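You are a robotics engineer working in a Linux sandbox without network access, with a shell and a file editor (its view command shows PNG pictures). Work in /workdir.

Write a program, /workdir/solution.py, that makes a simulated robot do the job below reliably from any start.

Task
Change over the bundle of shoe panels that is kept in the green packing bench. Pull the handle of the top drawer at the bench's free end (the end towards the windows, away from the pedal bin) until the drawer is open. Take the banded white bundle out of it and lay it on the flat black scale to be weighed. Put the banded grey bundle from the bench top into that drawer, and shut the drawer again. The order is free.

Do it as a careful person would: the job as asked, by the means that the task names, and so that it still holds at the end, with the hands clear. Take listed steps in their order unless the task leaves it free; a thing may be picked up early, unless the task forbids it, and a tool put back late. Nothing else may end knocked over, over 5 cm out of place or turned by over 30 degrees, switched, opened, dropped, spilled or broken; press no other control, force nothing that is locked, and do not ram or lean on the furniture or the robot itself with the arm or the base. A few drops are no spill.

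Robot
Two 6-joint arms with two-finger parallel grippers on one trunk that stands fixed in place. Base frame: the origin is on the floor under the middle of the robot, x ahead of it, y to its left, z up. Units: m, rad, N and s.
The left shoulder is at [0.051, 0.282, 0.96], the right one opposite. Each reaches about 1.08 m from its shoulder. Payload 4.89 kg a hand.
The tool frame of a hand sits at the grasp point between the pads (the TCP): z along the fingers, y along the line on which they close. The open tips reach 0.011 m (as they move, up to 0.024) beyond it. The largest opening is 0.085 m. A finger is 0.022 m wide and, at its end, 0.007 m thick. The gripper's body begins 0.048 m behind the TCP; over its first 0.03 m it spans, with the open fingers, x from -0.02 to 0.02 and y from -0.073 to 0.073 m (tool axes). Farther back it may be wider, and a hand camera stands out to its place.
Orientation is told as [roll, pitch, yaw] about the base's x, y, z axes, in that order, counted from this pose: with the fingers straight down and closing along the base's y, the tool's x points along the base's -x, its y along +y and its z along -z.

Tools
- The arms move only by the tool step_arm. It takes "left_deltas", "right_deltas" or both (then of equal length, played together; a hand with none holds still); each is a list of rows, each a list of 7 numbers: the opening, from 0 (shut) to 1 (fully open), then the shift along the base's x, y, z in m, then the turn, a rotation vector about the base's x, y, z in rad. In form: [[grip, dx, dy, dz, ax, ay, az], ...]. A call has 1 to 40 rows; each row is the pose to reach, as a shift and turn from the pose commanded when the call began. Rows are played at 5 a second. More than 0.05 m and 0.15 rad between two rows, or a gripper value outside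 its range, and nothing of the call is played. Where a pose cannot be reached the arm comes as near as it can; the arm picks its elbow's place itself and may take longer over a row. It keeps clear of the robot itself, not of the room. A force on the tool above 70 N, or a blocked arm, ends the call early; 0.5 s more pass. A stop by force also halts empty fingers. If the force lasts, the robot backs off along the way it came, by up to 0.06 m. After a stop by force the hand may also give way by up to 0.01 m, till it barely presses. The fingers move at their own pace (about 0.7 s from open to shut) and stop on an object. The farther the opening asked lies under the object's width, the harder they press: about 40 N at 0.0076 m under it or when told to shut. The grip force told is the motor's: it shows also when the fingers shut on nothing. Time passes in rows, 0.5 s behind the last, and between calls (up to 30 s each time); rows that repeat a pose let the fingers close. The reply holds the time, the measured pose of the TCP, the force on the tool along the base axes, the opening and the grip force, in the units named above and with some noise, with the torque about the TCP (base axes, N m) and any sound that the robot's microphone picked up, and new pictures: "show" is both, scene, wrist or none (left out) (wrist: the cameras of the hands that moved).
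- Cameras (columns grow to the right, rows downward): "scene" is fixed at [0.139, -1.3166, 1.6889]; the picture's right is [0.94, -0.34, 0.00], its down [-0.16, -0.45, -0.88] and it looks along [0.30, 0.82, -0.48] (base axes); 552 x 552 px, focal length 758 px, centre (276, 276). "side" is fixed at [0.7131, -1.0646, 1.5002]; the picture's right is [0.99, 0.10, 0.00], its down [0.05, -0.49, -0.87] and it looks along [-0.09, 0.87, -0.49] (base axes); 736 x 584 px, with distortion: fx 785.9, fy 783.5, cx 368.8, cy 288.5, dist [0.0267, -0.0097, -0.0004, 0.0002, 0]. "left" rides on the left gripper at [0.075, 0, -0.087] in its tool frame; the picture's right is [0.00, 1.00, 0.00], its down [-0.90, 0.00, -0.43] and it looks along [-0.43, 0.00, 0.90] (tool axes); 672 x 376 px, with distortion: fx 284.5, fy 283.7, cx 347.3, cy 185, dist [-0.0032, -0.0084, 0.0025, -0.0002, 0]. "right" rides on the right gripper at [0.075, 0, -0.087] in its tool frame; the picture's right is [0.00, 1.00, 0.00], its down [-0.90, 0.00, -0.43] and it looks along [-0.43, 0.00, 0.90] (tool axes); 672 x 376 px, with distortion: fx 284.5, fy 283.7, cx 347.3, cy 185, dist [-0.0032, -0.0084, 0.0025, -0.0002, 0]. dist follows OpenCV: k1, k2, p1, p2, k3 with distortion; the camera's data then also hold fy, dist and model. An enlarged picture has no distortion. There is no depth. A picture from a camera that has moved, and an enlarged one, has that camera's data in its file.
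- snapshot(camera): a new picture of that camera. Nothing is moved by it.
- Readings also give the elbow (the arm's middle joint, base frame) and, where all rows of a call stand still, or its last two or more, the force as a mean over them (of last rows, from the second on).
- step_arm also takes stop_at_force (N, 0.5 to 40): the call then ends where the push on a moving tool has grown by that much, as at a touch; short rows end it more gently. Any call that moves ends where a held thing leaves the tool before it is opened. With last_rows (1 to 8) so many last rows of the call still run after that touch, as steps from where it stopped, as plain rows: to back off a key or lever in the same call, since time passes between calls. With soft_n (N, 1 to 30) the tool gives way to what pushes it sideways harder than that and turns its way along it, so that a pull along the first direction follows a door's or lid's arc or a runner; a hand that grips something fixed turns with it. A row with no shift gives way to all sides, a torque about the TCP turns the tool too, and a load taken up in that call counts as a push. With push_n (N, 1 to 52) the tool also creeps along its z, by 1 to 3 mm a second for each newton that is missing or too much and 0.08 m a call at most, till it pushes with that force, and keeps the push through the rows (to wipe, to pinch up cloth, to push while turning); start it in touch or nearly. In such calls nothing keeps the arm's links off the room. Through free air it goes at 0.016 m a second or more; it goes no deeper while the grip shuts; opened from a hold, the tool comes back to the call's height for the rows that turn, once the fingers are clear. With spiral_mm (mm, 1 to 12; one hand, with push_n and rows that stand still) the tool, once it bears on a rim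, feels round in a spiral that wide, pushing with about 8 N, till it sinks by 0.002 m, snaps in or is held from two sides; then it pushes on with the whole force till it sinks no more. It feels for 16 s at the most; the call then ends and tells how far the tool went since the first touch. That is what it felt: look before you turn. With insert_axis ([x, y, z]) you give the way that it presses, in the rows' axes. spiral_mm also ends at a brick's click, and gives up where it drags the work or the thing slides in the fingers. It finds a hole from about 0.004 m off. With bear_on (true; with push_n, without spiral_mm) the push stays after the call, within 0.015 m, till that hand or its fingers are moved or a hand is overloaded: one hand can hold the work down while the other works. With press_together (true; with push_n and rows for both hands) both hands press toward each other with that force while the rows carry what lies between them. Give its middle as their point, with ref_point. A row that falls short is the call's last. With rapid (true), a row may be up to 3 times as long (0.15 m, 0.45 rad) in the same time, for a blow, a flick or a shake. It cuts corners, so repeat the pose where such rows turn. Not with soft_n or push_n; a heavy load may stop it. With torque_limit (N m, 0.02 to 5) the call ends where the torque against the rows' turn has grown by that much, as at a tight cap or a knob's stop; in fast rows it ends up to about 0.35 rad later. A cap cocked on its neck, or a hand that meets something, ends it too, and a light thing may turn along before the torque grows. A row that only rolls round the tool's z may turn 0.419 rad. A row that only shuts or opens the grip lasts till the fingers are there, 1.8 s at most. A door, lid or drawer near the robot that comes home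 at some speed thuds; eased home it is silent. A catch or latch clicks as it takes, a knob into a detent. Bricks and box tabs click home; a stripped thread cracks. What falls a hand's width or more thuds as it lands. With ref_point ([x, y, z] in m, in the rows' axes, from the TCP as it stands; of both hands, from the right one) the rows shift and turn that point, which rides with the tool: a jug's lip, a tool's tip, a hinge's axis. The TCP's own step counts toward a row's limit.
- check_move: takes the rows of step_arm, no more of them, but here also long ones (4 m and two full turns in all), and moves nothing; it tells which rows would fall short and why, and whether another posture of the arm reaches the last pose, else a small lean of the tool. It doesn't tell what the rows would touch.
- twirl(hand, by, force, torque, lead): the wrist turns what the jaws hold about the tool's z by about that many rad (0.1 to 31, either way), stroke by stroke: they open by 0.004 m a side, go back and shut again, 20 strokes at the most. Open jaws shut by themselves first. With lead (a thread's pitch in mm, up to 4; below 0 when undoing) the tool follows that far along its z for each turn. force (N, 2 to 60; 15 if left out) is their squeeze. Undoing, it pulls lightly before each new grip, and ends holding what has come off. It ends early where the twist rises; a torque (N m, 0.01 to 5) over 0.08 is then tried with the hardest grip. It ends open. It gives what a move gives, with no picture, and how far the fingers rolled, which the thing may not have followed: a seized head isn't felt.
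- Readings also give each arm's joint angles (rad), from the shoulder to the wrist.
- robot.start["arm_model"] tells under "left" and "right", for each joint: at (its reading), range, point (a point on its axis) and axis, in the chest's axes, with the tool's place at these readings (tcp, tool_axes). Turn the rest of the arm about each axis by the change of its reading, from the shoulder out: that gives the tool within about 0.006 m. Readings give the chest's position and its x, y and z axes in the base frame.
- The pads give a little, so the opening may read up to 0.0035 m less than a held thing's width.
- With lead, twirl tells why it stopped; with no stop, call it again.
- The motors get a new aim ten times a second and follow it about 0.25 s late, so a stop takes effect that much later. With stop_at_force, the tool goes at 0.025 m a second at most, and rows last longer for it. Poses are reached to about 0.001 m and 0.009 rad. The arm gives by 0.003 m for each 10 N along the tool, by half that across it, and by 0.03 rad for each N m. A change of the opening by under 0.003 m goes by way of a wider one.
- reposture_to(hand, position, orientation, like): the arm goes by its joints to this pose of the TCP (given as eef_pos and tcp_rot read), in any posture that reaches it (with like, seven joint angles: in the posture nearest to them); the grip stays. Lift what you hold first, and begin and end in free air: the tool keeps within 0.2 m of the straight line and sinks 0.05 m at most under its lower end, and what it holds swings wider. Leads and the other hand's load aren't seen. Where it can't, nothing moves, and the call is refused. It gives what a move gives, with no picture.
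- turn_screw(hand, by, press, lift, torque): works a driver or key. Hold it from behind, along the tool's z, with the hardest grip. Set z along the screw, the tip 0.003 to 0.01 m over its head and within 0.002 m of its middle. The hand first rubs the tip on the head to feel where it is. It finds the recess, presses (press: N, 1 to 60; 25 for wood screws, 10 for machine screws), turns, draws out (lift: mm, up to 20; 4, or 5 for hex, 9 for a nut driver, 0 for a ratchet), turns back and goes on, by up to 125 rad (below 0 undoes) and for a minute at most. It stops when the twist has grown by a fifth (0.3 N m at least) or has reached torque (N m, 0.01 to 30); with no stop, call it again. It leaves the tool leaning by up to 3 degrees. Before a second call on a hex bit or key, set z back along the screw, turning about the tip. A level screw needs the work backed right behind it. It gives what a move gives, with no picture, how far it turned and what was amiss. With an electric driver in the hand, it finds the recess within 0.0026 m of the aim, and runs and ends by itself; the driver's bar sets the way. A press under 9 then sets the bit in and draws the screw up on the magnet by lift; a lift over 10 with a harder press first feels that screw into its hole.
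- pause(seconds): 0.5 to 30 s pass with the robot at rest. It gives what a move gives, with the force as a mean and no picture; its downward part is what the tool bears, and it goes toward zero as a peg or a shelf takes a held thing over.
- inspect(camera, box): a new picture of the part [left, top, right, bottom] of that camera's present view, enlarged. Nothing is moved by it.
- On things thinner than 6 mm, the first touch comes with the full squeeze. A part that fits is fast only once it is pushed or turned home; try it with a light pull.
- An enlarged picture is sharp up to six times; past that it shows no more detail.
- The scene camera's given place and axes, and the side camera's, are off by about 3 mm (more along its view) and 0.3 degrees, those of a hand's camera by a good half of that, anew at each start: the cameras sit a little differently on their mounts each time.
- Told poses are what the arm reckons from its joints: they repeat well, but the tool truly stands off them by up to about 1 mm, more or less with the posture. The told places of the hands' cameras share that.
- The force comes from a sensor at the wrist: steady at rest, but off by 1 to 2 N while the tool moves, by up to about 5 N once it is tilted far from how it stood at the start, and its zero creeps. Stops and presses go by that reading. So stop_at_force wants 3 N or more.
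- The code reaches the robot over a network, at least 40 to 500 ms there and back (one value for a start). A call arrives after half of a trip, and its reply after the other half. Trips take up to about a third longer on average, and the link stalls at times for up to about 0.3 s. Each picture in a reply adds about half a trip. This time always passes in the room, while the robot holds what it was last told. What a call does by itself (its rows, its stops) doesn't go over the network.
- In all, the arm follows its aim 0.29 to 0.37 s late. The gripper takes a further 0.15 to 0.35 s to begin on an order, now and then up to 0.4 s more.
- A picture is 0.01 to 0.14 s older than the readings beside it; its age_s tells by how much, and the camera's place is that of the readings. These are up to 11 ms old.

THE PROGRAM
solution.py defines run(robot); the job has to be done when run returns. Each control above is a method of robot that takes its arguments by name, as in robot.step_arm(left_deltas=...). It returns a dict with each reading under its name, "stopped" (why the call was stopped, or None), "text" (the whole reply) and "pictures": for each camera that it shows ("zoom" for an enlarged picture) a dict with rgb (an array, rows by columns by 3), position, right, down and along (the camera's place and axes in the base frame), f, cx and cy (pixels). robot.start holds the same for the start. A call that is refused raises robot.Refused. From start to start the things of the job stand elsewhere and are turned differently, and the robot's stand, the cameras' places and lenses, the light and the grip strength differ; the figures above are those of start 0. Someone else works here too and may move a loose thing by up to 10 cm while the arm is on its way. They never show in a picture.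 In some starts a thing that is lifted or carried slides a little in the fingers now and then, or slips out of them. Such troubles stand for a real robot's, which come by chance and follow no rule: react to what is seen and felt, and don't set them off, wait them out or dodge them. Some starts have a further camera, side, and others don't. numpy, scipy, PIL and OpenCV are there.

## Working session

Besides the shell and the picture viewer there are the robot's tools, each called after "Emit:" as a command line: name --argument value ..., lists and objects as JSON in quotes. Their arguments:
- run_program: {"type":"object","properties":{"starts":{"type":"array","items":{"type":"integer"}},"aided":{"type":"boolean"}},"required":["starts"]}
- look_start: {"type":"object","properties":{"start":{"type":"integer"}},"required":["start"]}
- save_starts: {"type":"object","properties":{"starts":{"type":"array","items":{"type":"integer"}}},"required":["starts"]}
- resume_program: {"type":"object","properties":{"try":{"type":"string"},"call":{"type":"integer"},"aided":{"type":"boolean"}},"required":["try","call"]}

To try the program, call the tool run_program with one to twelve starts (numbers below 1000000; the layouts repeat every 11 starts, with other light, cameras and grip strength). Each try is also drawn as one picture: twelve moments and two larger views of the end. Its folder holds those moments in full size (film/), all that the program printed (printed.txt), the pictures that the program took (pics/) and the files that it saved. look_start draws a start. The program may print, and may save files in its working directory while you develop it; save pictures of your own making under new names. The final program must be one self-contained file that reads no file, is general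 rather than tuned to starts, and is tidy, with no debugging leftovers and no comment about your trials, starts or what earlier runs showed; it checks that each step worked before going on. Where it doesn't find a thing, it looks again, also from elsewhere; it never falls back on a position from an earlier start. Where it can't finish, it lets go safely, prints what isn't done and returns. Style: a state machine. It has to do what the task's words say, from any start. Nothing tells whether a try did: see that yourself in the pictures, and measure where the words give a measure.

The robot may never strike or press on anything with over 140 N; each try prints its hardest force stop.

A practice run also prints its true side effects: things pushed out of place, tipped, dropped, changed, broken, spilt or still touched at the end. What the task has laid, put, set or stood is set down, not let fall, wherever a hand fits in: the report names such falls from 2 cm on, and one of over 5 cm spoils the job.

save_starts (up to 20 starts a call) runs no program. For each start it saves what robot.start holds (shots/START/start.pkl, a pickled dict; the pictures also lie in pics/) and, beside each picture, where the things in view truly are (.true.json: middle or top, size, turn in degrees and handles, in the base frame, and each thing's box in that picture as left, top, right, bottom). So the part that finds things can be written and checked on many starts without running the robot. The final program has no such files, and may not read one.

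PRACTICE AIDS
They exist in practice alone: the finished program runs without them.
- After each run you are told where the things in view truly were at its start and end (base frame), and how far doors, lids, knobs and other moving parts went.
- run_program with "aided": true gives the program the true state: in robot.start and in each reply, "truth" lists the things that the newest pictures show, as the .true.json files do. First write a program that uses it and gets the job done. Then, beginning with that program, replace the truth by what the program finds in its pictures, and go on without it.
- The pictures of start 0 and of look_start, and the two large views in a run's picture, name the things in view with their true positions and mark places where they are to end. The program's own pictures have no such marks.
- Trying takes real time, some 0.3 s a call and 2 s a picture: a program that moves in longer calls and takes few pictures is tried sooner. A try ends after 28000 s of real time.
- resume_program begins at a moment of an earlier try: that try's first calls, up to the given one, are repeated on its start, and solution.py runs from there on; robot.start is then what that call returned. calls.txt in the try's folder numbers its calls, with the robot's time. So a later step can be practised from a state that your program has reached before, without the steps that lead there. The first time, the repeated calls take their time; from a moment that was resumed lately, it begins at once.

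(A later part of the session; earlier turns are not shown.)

```bash
cd /workdir; ls; wc -l src/*.py; cat src/a_head.py src/c_move.py
```

```text
base.py
build.py
core.py
dev.py
ed.py
hook_drag.py
kin.py
mont.py
pics
runs
shots
show.py
solution.py
src
start0
summ.py
t1.py
t2.py
t3.py
t4.py
v
  131 src/a_head.py
  261 src/b_see.py
  116 src/c_move.py
  190 src/d_plan.py
  335 src/e_job.py
   49 src/z_dev.py
 1082 total
"""Changes over the bundle of shoe panels in the packing bench's top drawer.

The right hand works the drawer and watches from the side; the left hand moves the bundles.
Once the bench is found, all places are in its frame: the origin lies on the floor under the top's
free front corner, x runs along the front, y into the bench and z up. Units: m, rad, N.
"""
from collections import Counter, namedtuple

import cv2
import numpy as np
from scipy.optimize import minimize
from scipy.spatial.transform import Rotation

# The bench and its drawer (shut).
TOP_Z, TOP_UNDERSIDE_Z = 0.80, 0.77
DRAWER_X, DRAWER_FRONT_Y = (0.052, 0.388), (0.022, 0.049)
DRAWER_FLOOR_Z, DRAWER_WALL_Z, DRAWER_FRONT_Z = 0.632, 0.722, 0.768
DRAWER_TRAVEL = 0.33
HANDLE_LENGTH, HANDLE_THICKNESS, HANDLE_STANDOFF = 0.106, 0.010, 0.030

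# The scale; its display is at its -y end.
SCALE_SIZE = np.array([0.17, 0.22, 0.018])
PAN_OFFSET, DISPLAY_OFFSET = 0.018, 0.088

# A panel's outline; its wide end is at +y.
HALF_PANEL = [(0.026, -0.070), (0.029, -0.030), (0.032, 0.0), (0.038, 0.035), (0.034, 0.055), (0.013, 0.070)]
PANEL = np.array(HALF_PANEL + [(-x, y) for x, y in reversed(HALF_PANEL)])
THICKNESS = {"white": 0.048, "grey": 0.058}

# The hands.
MAX_WIDTH = 0.085
CAMERA_IN_TOOL = np.array([0.075, 0.0, -0.087])
FINGERS_DOWN = np.diag([-1.0, 1.0, -1.0])

X, Y, UP = np.eye(3)


# ---------------------------------------------------------------- geometry

class Pose(namedtuple("Pose", "p R")):
    """A place and a turn; also the frame that they span."""

    def outer(self, points):
        return np.asarray(points) @ self.R.T + self.p

    def inner(self, points):
        return (np.asarray(points) - self.p) @ self.R

    def times(self, other):
        return Pose(self.outer(other.p), self.R @ other.R)

    def inverse(self):
        return Pose(-self.p @ self.R, self.R.T)

    def shifted(self, by):
        return Pose(self.p + by, self.R)

    def at_height(self, z):
        return Pose(np.array([self.p[0], self.p[1], z]), self.R)

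    def backed(self, by):
        return self.shifted(-by * self.R[:, 2])


BASE = Pose(np.zeros(3), np.eye(3))


def norm(v):
    return np.linalg.norm(v, axis=-1)


def unit(v):
    return v / np.maximum(norm(v), 1e-9)[..., None]


def turn(vector):
    return cv2.Rodrigues(np.asarray(vector, float))[0]


def turn_between(R_from, R_to):
    return Rotation.from_matrix(R_to @ R_from.T).as_rotvec()


def level_pose(x, y, z, yaw):
    return Pose(np.array([x, y, z], float), turn(yaw * UP))


def with_z(points, z):
    points = np.asarray(points, float)
    return np.concatenate([points, np.full(points.shape[:-1] + (1,), z)], -1)


def grid(*axes):
    return np.stack(np.meshgrid(*axes, indexing="ij"), -1)


def ramp(value, zero, one):
    return np.clip((value - zero) / (one - zero), 0, 1)


def along_outline(polygon, count):
    """Evenly spaced points on a closed polygon, and their outward normals."""
    sides = np.roll(polygon, -1, 0) - polygon
    lengths = norm(sides) + 1e-12
    ends = np.cumsum(lengths)
    at = (np.arange(count) + 0.5) / count * ends[-1]
    i = np.searchsorted(ends, at)
    points = polygon[i] + sides[i] * (1 - (ends[i] - at) / lengths[i])[:, None]
    winding = np.sign(np.sum(polygon[:, 0] * sides[:, 1] - polygon[:, 1] * sides[:, 0]))
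    return points, winding * sides[i, ::-1] * [1, -1] / lengths[i, None]


def bundle_corners(colour):
    return np.vstack([with_z(PANEL, side * THICKNESS[colour] / 2) for side in (1, -1)])


def hand_balls(width):
    """Balls (x, y, z, radius) in the tool frame that fill the hand at this opening."""
    tip, half = 0.011 + 0.013 * np.sqrt(max(0.0, 1 - width / MAX_WIDTH)), width / 2
    quarter = [(0.006, half + 0.004, tip - back, 0.006) for back in (0.005, 0.015, 0.025, 0.035)]
    quarter.append((0.005, half + 0.011, tip - 0.047, 0.013))
    quarter += list(np.linspace((0.007, half + 0.019, tip - 0.058, 0.013), (0.007, 0.061, tip - 0.098, 0.013), 4))
    quarter += list(np.linspace((0.011, half + 0.004, tip - 0.052, 0.009), (0.011, 0.015, -0.080, 0.009), 4))
    quarter += [(0.020, 0.020, z, 0.013) for z in (-0.095, -0.115)]
    balls = [np.multiply(ball, (sx, sy, 1, 1)) for ball in quarter for sx in (1, -1) for sy in (1, -1)]
    balls += [(0, 0, z, 0.041) for z in np.arange(-0.115, -0.27, -0.018)]
    balls += [(-0.045, y, z, 0.018) for y in (-0.009, 0.009) for z in (-0.097, -0.115)]
    balls += [(0.081, 0, -0.102, 0.022), (0.052, 0, -0.116, 0.012)]
    return np.array(balls)


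# ---------------------------------------------------------------- moving

FAST, CARRYING, CAREFUL, CREEPING = 0.2, 0.11, 0.05, 0.012  # m/s
ROW_TIME = 0.2

Posture = namedtuple("Posture", "heading roll stretch balls")


class Arm:
    """One arm: its readings, its geometry and its moves, all in self.frame."""

    def __init__(self, robot, side):
        self.robot, self.side, self.reading = robot, side, robot.start
        self.frame, self.grip = BASE, 1.0
        model = robot.start["arm_model"][side]
        points, axes = np.array(model["point"]), np.array(model["axis"])
        self.shoulder = points[0] + robot.start["chest position"]
        self.upper, self.fore = (norm(np.cross(points[j] - points[i], axes[1])) for i, j in ((1, 3), (3, 4)))
        self.offset = (points[6] - points[0]) @ axes[1]
        self.wrist = abs((points[6] - points[5]) @ axes[5])
        self.hand = abs((model["tcp"] - points[5]) @ axes[6])
        self.roll_limit = model["range"][6][1]

    @property
    def pose(self):
        R = Rotation.from_euler("xyz", self.reading[self.side + "_tcp_rot"]).as_matrix() @ FINGERS_DOWN
        return self.frame.inverse().times(Pose(np.array(self.reading[self.side + "_eef_pos"]), R))

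    @property
    def width(self):
        return self.reading[self.side + "_width"]

    def posture(self, pose):
        """The arm's heading, the last joint's roll, the share of the arm's length that this pose takes,
        and balls round the wrist."""
        shoulder, z = self.frame.inner(self.shoulder), pose.R[:, 2]
        outer = pose.p - self.hand * z
        x, y, _ = outer - shoulder
        heading = np.arctan2(y, x) - np.arcsin(np.clip(self.offset / np.hypot(x, y), -1, 1))
        across = np.array([-np.sin(heading), np.cos(heading), 0])
        link = unit(np.cross(z, across))
        middle = outer - self.wrist * link
        inner = middle - self.offset * across
        roll = np.arctan2(pose.R[:, 1] @ link, -pose.R[:, 0] @ link)
        stretch = norm(inner - shoulder) / (self.upper + self.fore)
        elbow = (shoulder + inner) / 2 + self.fore * np.sqrt(max(0.0, 1 - stretch ** 2)) * unit(np.cross(inner - shoulder, across))
        forearm = unit(elbow - inner)
        joints = [outer - 0.025 * z, (outer + middle) / 2, middle - 0.025 * link, (middle + inner) / 2,
                  inner + 0.025 * unit(inner - middle), inner, inner + 0.06 * forearm, inner + 0.12 * forearm]
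        return Posture(heading, roll, stretch, with_z(joints, 0.044))

    def between(self, start, end, step, angle):
        """Poses from start (left out) to end, turning the way that does not wind up the wrist."""
        first, last = self.posture(start), self.posture(end)
        yaw = (last.heading - last.roll) - (first.heading - first.roll)
        rest = turn_between(start.R, turn(-yaw * UP) @ end.R)
        n = max(1, int(np.ceil(max(norm(end.p - start.p) / step, norm(rest + yaw * UP) / angle))))
        return [Pose(start.p + s * (end.p - start.p), turn(s * yaw * UP) @ turn(s * rest) @ start.R)
                for s in np.arange(1, n + 1) / n]

    def path(self, poses, step, angle):
        return [pose for start, end in zip(poses, poses[1:]) for pose in self.between(start, end, step, angle)]

    def rows(self, poses):
        start = self.pose
        return [[self.grip, *map(float, self.frame.R @ (pose.p - start.p)),
                 *map(float, self.frame.R @ turn_between(start.R, pose.R))] for pose in poses]

    def play(self, rows, **options):
        self.reading = self.robot.step_arm(**{self.side + "_deltas": rows}, **options)
        return self.reading["stopped"]

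    def can_reach(self, poses):
        reply = self.robot.check_move(**{self.side + "_deltas": self.rows(poses)})
        return "fall short" not in reply["text"]

    def move(self, poses, speed=FAST, **options):
        """Goes through the poses; tells whether the hand got to the last one without a stop."""
        steps = []
        for start, end in zip([self.pose] + poses, poses):
            steps += self.between(start, end, speed * ROW_TIME, min(0.12, speed)) + [end]
        while steps:
            rows = np.array(self.rows(steps[:40]))
            wound = np.flatnonzero(norm(rows[:, 4:]) > 2.8)
            count = wound[0] if len(wound) else len(rows)
            if self.play(rows[:count].tolist(), **options):
                return False
            aim, steps = steps[count - 1], steps[count:]
            if norm(aim.p - self.pose.p) > 0.008 or norm(turn_between(self.pose.R, aim.R)) > 0.028:
                return False
        return True

    def set_width(self, width):
        self.grip = float(np.clip(width / MAX_WIDTH, 0, 1))
        self.play([[self.grip, 0, 0, 0, 0, 0, 0]] * 3)

    def look(self):
        view = View(self.robot.snapshot(camera=self.side)["pictures"][self.side], self.frame)
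        view.hide(self.pose, hand_balls(self.width))
        return view


def camera_pose(place, heading, lean):
    """The tool pose with its camera at this place, the fingers leaning from straight down towards the heading."""
    R = turn(heading * UP) @ turn(-lean * Y) @ FINGERS_DOWN
    return Pose(np.asarray(place) - R @ CAMERA_IN_TOOL, R)


def handle_pose(handle, skew):
    """The tool pose on the handle: jaws across the bar, fingers a little down, the wrist swung aside by skew."""
    dip = 0.45
    z = np.cos(skew) * (np.cos(dip) * Y - np.sin(dip) * UP) - np.sin(skew) * X
    y = np.sin(dip) * Y + np.cos(dip) * UP
    return Pose(handle + 0.01 * X, np.stack([np.cross(y, z), y, z], 1)).backed(0.005)
```

```bash
cd /workdir; cat src/b_see.py
```

```text
# ---------------------------------------------------------------- seeing

class View:
    """A picture with its camera in a given frame. Hidden pixels hold NaN."""

    def __init__(self, picture, frame):
        axes = np.stack([picture["right"], picture["down"], picture["along"]], 1)
        self.picture, self.frame = picture, frame
        self.camera = frame.inverse().times(Pose(np.asarray(picture["position"], float), axes))
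        self.focal = np.array([picture["f"], picture.get("fy", picture["f"])])
        self.centre = np.array([picture["cx"], picture["cy"]]) - 0.5
        self.dist = picture.get("dist", np.zeros(5))
        r, g, b = np.log(cv2.GaussianBlur(np.float32(picture["rgb"]), (0, 0), 0.8) + 5).transpose(2, 0, 1)
        self.tones = np.dstack([g, r - g, g - b])  # brightness, redness, yellowness

    def reframe(self, frame):
        self.camera = frame.inverse().times(self.frame.times(self.camera))
        self.frame = frame

    def project(self, points):
        local = self.camera.inner(points)
        depth = np.maximum(local[..., 2], 1e-6)
        x, y = np.clip(local[..., 0] / depth, -9, 9), np.clip(local[..., 1] / depth, -9, 9)
        k1, k2, p1, p2, k3 = self.dist
        r2 = np.minimum(x * x + y * y, 2.5)
        gain = 1 + r2 * (k1 + r2 * (k2 + r2 * k3))
        bent = [x * gain + 2 * p1 * x * y + p2 * (r2 + 2 * x * x), y * gain + p1 * (r2 + 2 * y * y) + 2 * p2 * x * y]
        return np.stack(bent, -1) * self.focal + self.centre

    def read(self, image, points):
        return read_pixels(image, self.project(points))

    def hide(self, pose, balls):
        """Blanks out what these balls cover."""
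        mask = np.zeros(self.tones.shape[:2], np.uint8)
        middles = pose.outer(balls[:, :3])
        for pixel, local, radius in zip(self.project(middles), self.camera.inner(middles), balls[:, 3]):
            if local[2] > 2.5 * radius:
                cv2.circle(mask, (int(pixel[0]), int(pixel[1])), int(1.2 * self.focal[0] * radius / local[2]) + 2, 1, -1)
        self.tones[mask > 0] = np.nan

    def against_wood(self, points):
        """The tones relative to those of the bare wood among these points; None if too few are seen."""
        seen = self.read(self.tones, points).reshape(-1, 3)
        seen = seen[(seen[:, 1] > 0.05) & (seen[:, 2] > 0.1) & (seen[:, 2] < 0.8)]
        if len(seen) < 10:
            return None
        return self.tones - np.median(seen[seen[:, 2] >= np.percentile(seen[:, 2], 75) - 0.12], 0)


def read_pixels(image, pixels):
    """The image's values at these pixels, interpolated; NaN outside."""
    flat = np.float32(pixels).reshape(1, -1, 2)
    parts = [cv2.remap(image, flat[:, i:i + 30000], None, cv2.INTER_LINEAR, borderValue=(np.nan,) * 4)[0]
             for i in range(0, flat.shape[1], 30000)]
    return np.concatenate(parts).reshape(pixels.shape[:-1] + image.shape[2:])


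def seen_mean(values, least=0.5):
    """Mean along the last axis; it fades where less than the given share of the values is seen."""
    seen = np.isfinite(values)
    return np.where(seen, values, 0).sum(-1) / np.maximum(seen.sum(-1), least * values.shape[-1])


def match_shape(view, image, z, xs, ys, template, yaws, cell):
    """The level pose at height z, within the ranges xs and ys, that suits the template best: (score, pose).
    A template is a pair: points where the image should be high, and points where it should be low."""
    n = int(norm(np.vstack(template)).max() / cell) + 2
    places = grid(*[np.arange(low - n * cell, high + n * cell, cell) for low, high in (xs, ys)])
    plan = np.nan_to_num(view.read(image, with_z(places, z)) - 0.5)
    best = (-np.inf, None)
    for yaw in yaws:
        kernel = np.zeros((2 * n + 1, 2 * n + 1), np.float32)
        for points, sign in zip(template, (1, -1)):
            cells = np.rint(points @ turn(yaw * UP)[:2, :2].T / cell).astype(int) + n
            np.add.at(kernel, tuple(cells.T), sign / len(points))
        _, score, _, (j, i) = cv2.minMaxLoc(cv2.matchTemplate(plan, kernel, cv2.TM_CCORR))
        if score > best[0]:
            best = (score, level_pose(*places[i + n, j + n], z, yaw))
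    return best


def outline_template(polygon, depths, gaps):
    points, normals = along_outline(polygon, 160)
    return np.vstack([points - d * normals for d in depths]), np.vstack([points + d * normals for d in gaps])


def polish(score, pose, steps):
    """Climbs score(pose) by shifts and turns of about these six sizes; a size of 0 stays fixed."""
    basis = np.diag(steps)[np.nonzero(steps)]

    def changed(amounts):
        change = amounts @ basis
        return Pose(pose.p + change[:3], turn(change[3:]) @ pose.R)

    n = len(basis)
    result = minimize(lambda amounts: -score(changed(amounts)), np.zeros(n), method="Nelder-Mead", options={
        "initial_simplex": np.vstack([np.zeros(n), np.eye(n)]), "xatol": 0.04, "fatol": 1e-3, "maxfev": 70 * n})
    return -result.fun, changed(result.x)


def find_corner(views):
    """The frame of the wooden top's free front corner, roughly, or None. The views are in the base frame."""
    places = with_z(grid(np.arange(0.3, 1.3, 0.004), np.arange(-0.5, 0.7, 0.004)), TOP_Z)
    votes = []
    for view in views:
        _, red, yellow = (view.tones - np.nanpercentile(view.tones, 30, axis=(0, 1))).transpose(2, 0, 1)
        votes.append(view.read(ramp(yellow, 0.08, 0.2) * ramp(yellow, 0.8, 0.6) * ramp(red, -0.1, 0.0), places))
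    wood = np.uint8(seen_mean(np.dstack(votes)) > 0.45)
    count, labels, stats, _ = cv2.connectedComponentsWithStats(cv2.morphologyEx(wood, cv2.MORPH_OPEN, np.ones((3, 3))))
    areas = stats[1:, cv2.CC_STAT_AREA]
    if count < 2 or areas.max() < 500:
        return None
    points = places[np.isin(labels, 1 + np.flatnonzero(areas > 0.25 * areas.max()))]

    def enclosing(yaw):
        local = points @ turn(yaw * UP)
        low = np.percentile(local, 0.5, axis=0)
        return np.sum(local[:, :2] < low[:2] + 0.015), Pose(turn(yaw * UP) @ low, turn(yaw * UP)).at_height(0)

    return max(map(enclosing, np.radians(np.arange(-88, 0, 0.5))), key=lambda found: found[0])[1]


def fit_edge(view, along, inward, length):
    """How far the top's edge lies inward of where the view's frame has it: (at the corner, per metre)."""
    z = TOP_Z if view.camera.p @ inward > 0 else TOP_UNDERSIDE_Z
    at, offsets = np.arange(0.025, length, 0.005), np.arange(-0.045, 0.045, 0.0005)
    yellow = view.read(view.tones, grid(at, offsets) @ [along, inward] + z * UP)[..., 2]
    rise = np.nan_to_num(np.gradient(cv2.GaussianBlur(yellow, (0, 0), sigmaX=3, sigmaY=1), axis=1))
    found = offsets[rise.argmax(1)]
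    lines = [np.polyfit(at[[i, j]], found[[i, j]], 1) for i in range(0, len(at), 4) for j in range(i + 12, len(at), 4)]
    near = max((abs(np.polyval(line, at) - found) < 0.0015 for line in lines), key=np.sum) & (rise.max(1) > 0.008)
    return np.polyfit(at[near], found[near], 1)[::-1] if near.mean() > 0.35 else None


def refine_corner(view):
    """The bench's frame from its two edges in a view from above, or None."""
    front, end = fit_edge(view, X, Y, 0.5), fit_edge(view, Y, X, 0.3)
    if front is None or end is None or abs(front[1] + end[1]) > 0.03:
        return None
    return view.frame.times(level_pose(end[0], front[0], 0, 0.75 * front[1] - 0.25 * end[1]))


def find_handle(views, around, spans):
    """The middle of the steel bar before the green front, within these spans of a place, or None."""
    bar = np.linspace(-0.45, 0.45, 16)[:, None] * HANDLE_LENGTH * X
    ends = np.array([[-0.5], [0.5]]) * HANDLE_LENGTH * X
    ends_in, ends_out = (np.vstack([ends * (1 + sign * k) for k in (0.03, 0.07, 0.11, 0.15)]) for sign in (-1, 1))
    panel = around + grid(np.linspace(-0.14, 0.14, 29), [HANDLE_STANDOFF], np.linspace(-0.06, 0.02, 9))
    looks = []
    for view in views:
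        green = view.read(view.tones, panel).reshape(-1, 3)
        if np.isfinite(green[:, 0]).sum() > 20:
            light, red, _ = (view.tones - np.nanmedian(green, 0)).transpose(2, 0, 1)
            steel = np.maximum(ramp(red, 0.04, 0.2), ramp(light, 0.3, 0.8))
            looks.append((view, steel, HANDLE_THICKNESS * unit(np.cross(around - view.camera.p, X))))
    if not looks:
        return None

    def scores(places):
        total = 0
        for view, steel, side in looks:
            def mean(points):
                return seen_mean(view.read(steel, places[:, None] + points) - 0.5)
            on = mean(np.vstack([bar + k * side for k in (-0.35, 0, 0.35)]))
            off = np.maximum(*[mean(np.vstack([bar + sign * k * side for k in (0.65, 1.1)])) for sign in (1, -1)])
            total = total + 0.7 * (on - off) + 0.3 * (mean(ends_in) - mean(ends_out))
        return total / len(looks)

    best, spans = around, np.asarray(spans)
    for cell in (0.003, 0.0007):
        places = best + grid(*[np.arange(-n, n + 1) * cell for n in np.ceil(spans / cell)]).reshape(-1, 3)
        rated = scores(places)
        best, spans = places[rated.argmax()], np.minimum(spans, 0.004)
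    return best if rated.max() > 0.35 else None


TOP_POINTS = with_z(grid(np.arange(0.01, 0.42, 0.01), np.arange(0.01, 0.3, 0.01)), TOP_Z)


def find_scale(view):
    """The pose of the scale's top, or None."""
    tones = view.against_wood(TOP_POINTS)
    if tones is None:
        return None
    light, red, yellow = tones.transpose(2, 0, 1)
    black = ramp(light, -0.25, -0.6) * ramp(red + yellow, -0.15, -0.45) * ramp(red, -0.9, -0.65)
    outline = np.array([(1, 1), (-1, 1), (-1, -1), (1, -1)]) * SCALE_SIZE[:2] / 2
    score, pose = match_shape(view, black, TOP_Z + SCALE_SIZE[2], (0.05, 0.55), (0.03, 0.35),
                              outline_template(outline, (0.005, 0.02, 0.04), (0.006, 0.012)),
                              np.radians(np.arange(-90, 90, 4)), 0.004)
    if score < 0.45:
        return None
    inside, outside = (with_z(part, 0) for part in outline_template(outline, (0.002, 0.006), (0.002, 0.006)))
    _, pose = polish(lambda at: seen_mean(view.read(black, at.outer(inside)) - view.read(black, at.outer(outside))),
                     pose, (0.004, 0.004, 0, 0, 0, 0.04))
    display = grid(np.linspace(-0.028, 0.028, 9), np.linspace(-0.008, 0.008, 4) - DISPLAY_OFFSET, [0]).reshape(-1, 3)
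    near, far = (seen_mean(view.read(tones, pose.outer(display * sign))[:, 0]) for sign in (1, -1))
    return Pose(pose.p, turn(np.pi * UP) @ pose.R) if far > near + 0.4 else pose


class BundleLook:
    """Rates how well a bundle's pose agrees with one view."""

    def __init__(self, view, tones, colour):
        self.view, self.tones, self.corners = view, tones, bundle_corners(colour)
        light, red, yellow = tones.transpose(2, 0, 1)
        self.body = ramp(red + yellow, -0.18, -0.48) * ramp(red, -0.8, -0.6)
        shade = ramp(light, 0.1, 0.35) if colour == "white" else ramp(light, -0.6, -0.35) * ramp(light, 0.45, 0.25)
        self.face = self.body * shade

    def learn_face(self, pose):
        """Narrows the face's shade to the one that is seen at this pose."""
        middle = with_z(along_outline(PANEL * 0.6, 60)[0], self.corners[0, 2])
        seen = self.view.read(self.tones, pose.outer(middle))[:, 0]
        if np.isfinite(seen).any():
            self.face = self.body * ramp(abs(self.tones[..., 0] - np.nanmedian(seen)), 0.4, 0.1)

    def contrast(self, image, polygon, pixel_size):
        points, normals = along_outline(polygon, 64)
        gaps = np.maximum(np.array([0.0015, 0.004]) / pixel_size, [0.8, 2.0])[:, None, None] * normals
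        inside, outside = read_pixels(image, np.stack([points - gaps, points + gaps]))
        return seen_mean((inside - outside).ravel(), 0.7)

    def rate(self, pose):
        pixels = self.view.project(pose.outer(self.corners))
        sight = self.view.camera.p - pose.p
        pixel_size = norm(sight) / self.view.focal[0]
        face = np.split(pixels, 2)[0 if sight @ pose.R[:, 2] > 0 else 1]
        hull = np.float64(cv2.convexHull(np.float32(pixels))[:, 0])
        return 0.7 * self.contrast(self.face, face, pixel_size) + 0.3 * self.contrast(self.body, hull, pixel_size)


Surface = namedtuple("Surface", "name z xs ys")
Bundle = namedtuple("Bundle", "colour pose surface score")


def wood_points(surface):
    if surface.name != "drawer":
        return TOP_POINTS
    return with_z(grid(np.arange(*surface.xs, 0.01), np.arange(surface.ys[0], 0, 0.01)), surface.z)


def find_flat_bundle(view, colour, surface):
    """The bundle of this colour where it lies flat on the surface, or None."""
    tones = view.against_wood(wood_points(surface))
    if tones is None:
        return None
    look = BundleLook(view, tones, colour)
    score, top = match_shape(view, look.face, surface.z + THICKNESS[colour], surface.xs, surface.ys,
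                             outline_template(PANEL, (0.003, 0.007, 0.018), (0.004, 0.008)),
                             np.radians(np.arange(0, 360, 5)), 0.002)
    if score < 0.3:
        return None
    pose = top.shifted(-THICKNESS[colour] / 2 * UP)
    look.learn_face(pose)
    score, pose = max((polish(look.rate, Pose(pose.p, turn(yaw * UP) @ pose.R), (0.003, 0.003, 0, 0, 0, 0.05))
                       for yaw in (0, np.pi)), key=lambda found: found[0])
    return Bundle(colour, pose, surface, score) if score > 0.3 else None
```

```bash
cd /workdir; cat src/d_plan.py
```

```text
# ---------------------------------------------------------------- planning

MARGIN = 0.025
TRAVEL_Z = 0.96
HOVER = 0.03
DRAG_WIDTH = 0.02

Box = namedtuple("Box", "pose half")
Grasp = namedtuple("Grasp", "cost pose way_in way_out")
Delivery = namedtuple("Delivery", "cost way pose")


def box(xs, ys, zs):
    low, high = np.transpose([xs, ys, zs])
    return Box(Pose((low + high) / 2, np.eye(3)), (high - low) / 2)


def bench_boxes(opened):
    front, inner = np.subtract(DRAWER_FRONT_Y, opened)
    left, right = DRAWER_X
    return [box((0, 1.6), (0, 0.6), (TOP_UNDERSIDE_Z, TOP_Z)),
            box((0.02, left), (0.02, 0.6), (0, TOP_UNDERSIDE_Z)),
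            box((right, 1.6), (0.02, 0.6), (0, TOP_UNDERSIDE_Z)),
            box((0.02, 0.42), (front, front + 0.018), (0.62, DRAWER_FRONT_Z)),
            box(DRAWER_X, (front, inner), (0.62, DRAWER_WALL_Z)),
            box((left - 0.012, left), (inner, 0.1), (0.62, DRAWER_WALL_Z)),
            box((right, right + 0.012), (inner, 0.1), (0.62, DRAWER_WALL_Z)),
            box((0, 1.6), (0.312, 0.6), (TOP_Z, TOP_Z + 0.07)),  # trays along the back
            box((0.42, 1.6), (0.03, 0.6), (TOP_Z, TOP_Z + 0.07))]  # packing things beyond the scale


def bundle_balls(colour, pose):
    """Points on a bundle at this pose, as balls. Their radius is negative: a bundle may start in touch."""
    rim = along_outline(PANEL, 24)[0]
    points = np.vstack([with_z(rim, k * THICKNESS[colour]) for k in (-0.5, 0, 0.5)])
    return with_z(pose.outer(points), -0.005)


def resting(bundle):
    """The turn in which the bundle is to be set down, and the height of its middle then."""
    normal = bundle.pose.R[:, 2] * np.sign(bundle.pose.R[2, 2])
    return turn(unit(np.cross(normal, UP)) * np.arccos(min(1.0, normal[2]))) @ bundle.pose.R, THICKNESS[bundle.colour] / 2


class Planner:
    """Finds ways for one arm among boxes. A cost is infinite where the arm can't go."""

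    def __init__(self, arm, boxes):
        self.arm, self.boxes = arm, boxes

    def reach_cost(self, pose):
        posture = self.arm.posture(pose)
        spare_roll = self.arm.roll_limit - abs(posture.roll)
        if posture.stretch > 0.985 or spare_roll < 0.1:
            return np.inf
        return 2 * ramp(posture.stretch, 0.93, 0.985) ** 2 + ramp(spare_roll, 0.35, 0.1)

    def way_cost(self, way, balls, floor):
        """The cost of a way for these balls on the tool. What does not rise above floor is left out."""
        poses = way[:1] + self.arm.path(way, 0.015, 0.12)
        cost = max(self.reach_cost(pose) for pose in poses[::3] + way)
        if np.isinf(cost):
            return cost
        placed = np.array([np.vstack([np.c_[pose.outer(balls[:, :3]), balls[:, 3]], self.arm.posture(pose).balls])
                           for pose in poses])
        gaps = np.full(len(poses), np.inf)
        for solid in self.boxes:
            if solid.pose.p[2] + solid.half[2] > floor + 0.003:
                beyond = abs(solid.pose.inner(placed[..., :3])) - solid.half
                distance = norm(np.maximum(beyond, 0)) + np.minimum(beyond.max(-1), 0) - placed[..., 3]
                gaps = np.minimum(gaps, distance.min(1))
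        tight = ramp(gaps, MARGIN, 0) ** 2
        return cost + 3 * tight.max() + 0.3 * tight.sum() if gaps.min() > 0 else np.inf

    def way_up(self, start, balls, floor, height):
        """The best way from start up to this height, if need be with a shift aside first: (cost, way)."""
        best = (np.inf, None)
        for length in (0, 0.025, 0.05, 0.09):
            for angle in np.arange(8 if length else 1) * np.pi / 4:
                if best[0] < 0.5 + 10 * length:
                    return best
                aside = start.shifted(length * turn(angle * UP) @ X)
                way = [start, aside][:2 if length else 1] + [aside.at_height(max(height, start.p[2]))]
                cost = 10 * length + self.way_cost(way, balls, floor)
                best = min(best, (cost, way), key=lambda option: option[0])
        return best

    def way_off(self, pose, floor):
        """The best way for the open hand from round a bundle up into free air: (cost, way)."""
        balls, options = hand_balls(MAX_WIDTH), []
        for direction in (UP, -pose.R[:, 2]):
            clear = pose.shifted(0.06 * direction / direction[2])
            options.append((self.way_cost([pose, clear], balls, floor), clear))
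        cost, clear = min(options, key=lambda option: option[0])
        if np.isinf(cost):
            return cost, None
        more, way = self.way_up(clear, balls, floor, TRAVEL_Z)
        return cost + more, way

    def grasp_poses(self, bundle):
        """Tool poses with the jaws across the bundle, each with a cost for being less sure."""
        closing, along = bundle.pose.R[:, 0], bundle.pose.R[:, 1]
        downward = unit(closing * closing[2] - UP)
        for y in (closing, -closing):
            upright = np.stack([np.cross(y, downward), y, downward], 1)
            for lean in np.arange(-0.75, 0.5, 0.15):
                for shift, cost in ((-0.006, 0), (-0.02, 0.6), (-0.035, 2)):
                    pose = Pose(bundle.pose.p + shift * along, turn(-lean * y) @ upright)
                    yield cost + 2 * lean ** 2, pose.at_height(max(pose.p[2], bundle.surface.z + 0.028))

    def grasp(self, bundle, goal):
        """The best grasp of the bundle from which it can be set down at the goal, or None."""
        floor, open_hand = bundle.surface.z, hand_balls(MAX_WIDTH)
        options = [(cost + self.way_cost([pose], open_hand, floor), cost, pose) for cost, pose in self.grasp_poses(bundle)]
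        best = Grasp(np.inf, None, None, None)
        for least, cost, pose in sorted(options, key=lambda option: option[0]):
            if least >= best.cost:
                break
            carried = bundle._replace(pose=bundle.pose.shifted((self.carry_z(bundle, pose) - pose.p[2]) * UP))
            delivery = self.delivery(pose.at_height(self.carry_z(bundle, pose)), carried, goal, best.cost - least)
            if delivery is None:
                continue
            cost_in, way_in = self.way_off(pose, floor)
            if cost + delivery.cost + cost_in >= best.cost:
                continue
            cost_out, way_out = self.way_up(pose.shifted(0.02 * UP), self.laden(bundle, pose), floor,
                                            self.carry_z(bundle, pose))
            if cost + delivery.cost + cost_in + cost_out < best.cost:
                best = Grasp(cost + delivery.cost + cost_in + cost_out, pose, way_in[::-1], way_out)
        return best if np.isfinite(best.cost) else None

    def drag(self, bundle, target):
        """The best way to put the fingertips on the bundle's top and to draw it to the target, or None."""
        balls, floor, shift = hand_balls(DRAG_WIDTH), bundle.surface.z, (target - bundle.pose.p) * (X + Y)
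        top = bundle.pose.outer(bundle_corners(bundle.colour))[:, 2].max()
        options = []
        for heading in np.arange(8) * np.pi / 4:
            for lean in (0, -0.25, -0.5, -0.7):
                R = camera_pose(np.zeros(3), heading, lean).R
                tips = (balls[:, :3] @ R[2] - balls[:, 3]).min()
                for along in (0, -0.04, 0.04):
                    pose = Pose(bundle.pose.outer(along * Y), R).backed(0.02).at_height(top - tips)
                    cost = 4 * lean ** 2 + 30 * abs(along) + 0.05 * abs(self.arm.posture(pose).roll)
                    way = [pose.shifted(0.02 * UP), pose, pose.shifted(shift)]
                    options.append((cost + self.way_cost(way, balls, floor), pose))
        best = Grasp(np.inf, None, None, None)
        for cost, pose in sorted(options, key=lambda option: option[0]):
            if cost >= best.cost:
                break
            more, way = self.way_up(pose.shifted(0.02 * UP), balls, floor, TRAVEL_Z)
            if cost + more < best.cost:
                best = Grasp(cost + more, pose, way[::-1], [pose.shifted(shift)])
        return best if np.isfinite(best.cost) else None

    @staticmethod
    def laden(bundle, tool):
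        return np.vstack([hand_balls(0.068), bundle_balls(bundle.colour, tool.inverse().times(bundle.pose))])

    @staticmethod
    def carry_z(bundle, tool):
        """The tool's height at which the bundle in it clears the scale."""
        lowest = bundle.pose.outer(bundle_corners(bundle.colour))[:, 2].min()
        return tool.p[2] - lowest + TOP_Z + SCALE_SIZE[2] + HOVER

    def delivery(self, tool, bundle, goal, limit=np.inf):
        """The best way to bring the lifted bundle to just over the goal, or None."""
        hold, balls = bundle.pose.inverse().times(tool), self.laden(bundle, tool)
        R, height = resting(bundle)
        options = []
        for yaw in np.arange(-12, 12) * np.pi / 12:
            pose = Pose(goal + height * UP, turn(yaw * UP) @ R).times(hold)
            rolled = abs(self.arm.posture(pose).roll - self.arm.posture(tool).roll)
            options.append((0.1 * rolled + self.reach_cost(pose), pose))
        best = Delivery(limit, None, None)
        for cost, pose in sorted(options, key=lambda option: option[0]):
            if cost >= best.cost:
                break
            cost += self.way_cost([pose, pose.shifted(0.03 * UP).backed(0.04)], hand_balls(MAX_WIDTH), goal[2])
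            for rise in (0, 0.05):
                start = tool.at_height(max(tool.p[2], self.carry_z(bundle, tool) + rise))
                end = pose.at_height(start.p[2])
                for extra, via in ((0, []), (0.3, [Pose(start.p, end.R)]), (0.3, [Pose(end.p, start.R)])):
                    total = cost + extra + 20 * rise
                    if total < best.cost:
                        way = [start, *via, end, pose.shifted(HOVER * UP)]
                        total += self.way_cost(way, balls, 0)
                        best = min(best, Delivery(total, way, pose), key=lambda option: option.cost)
        return best if best.way else None
```

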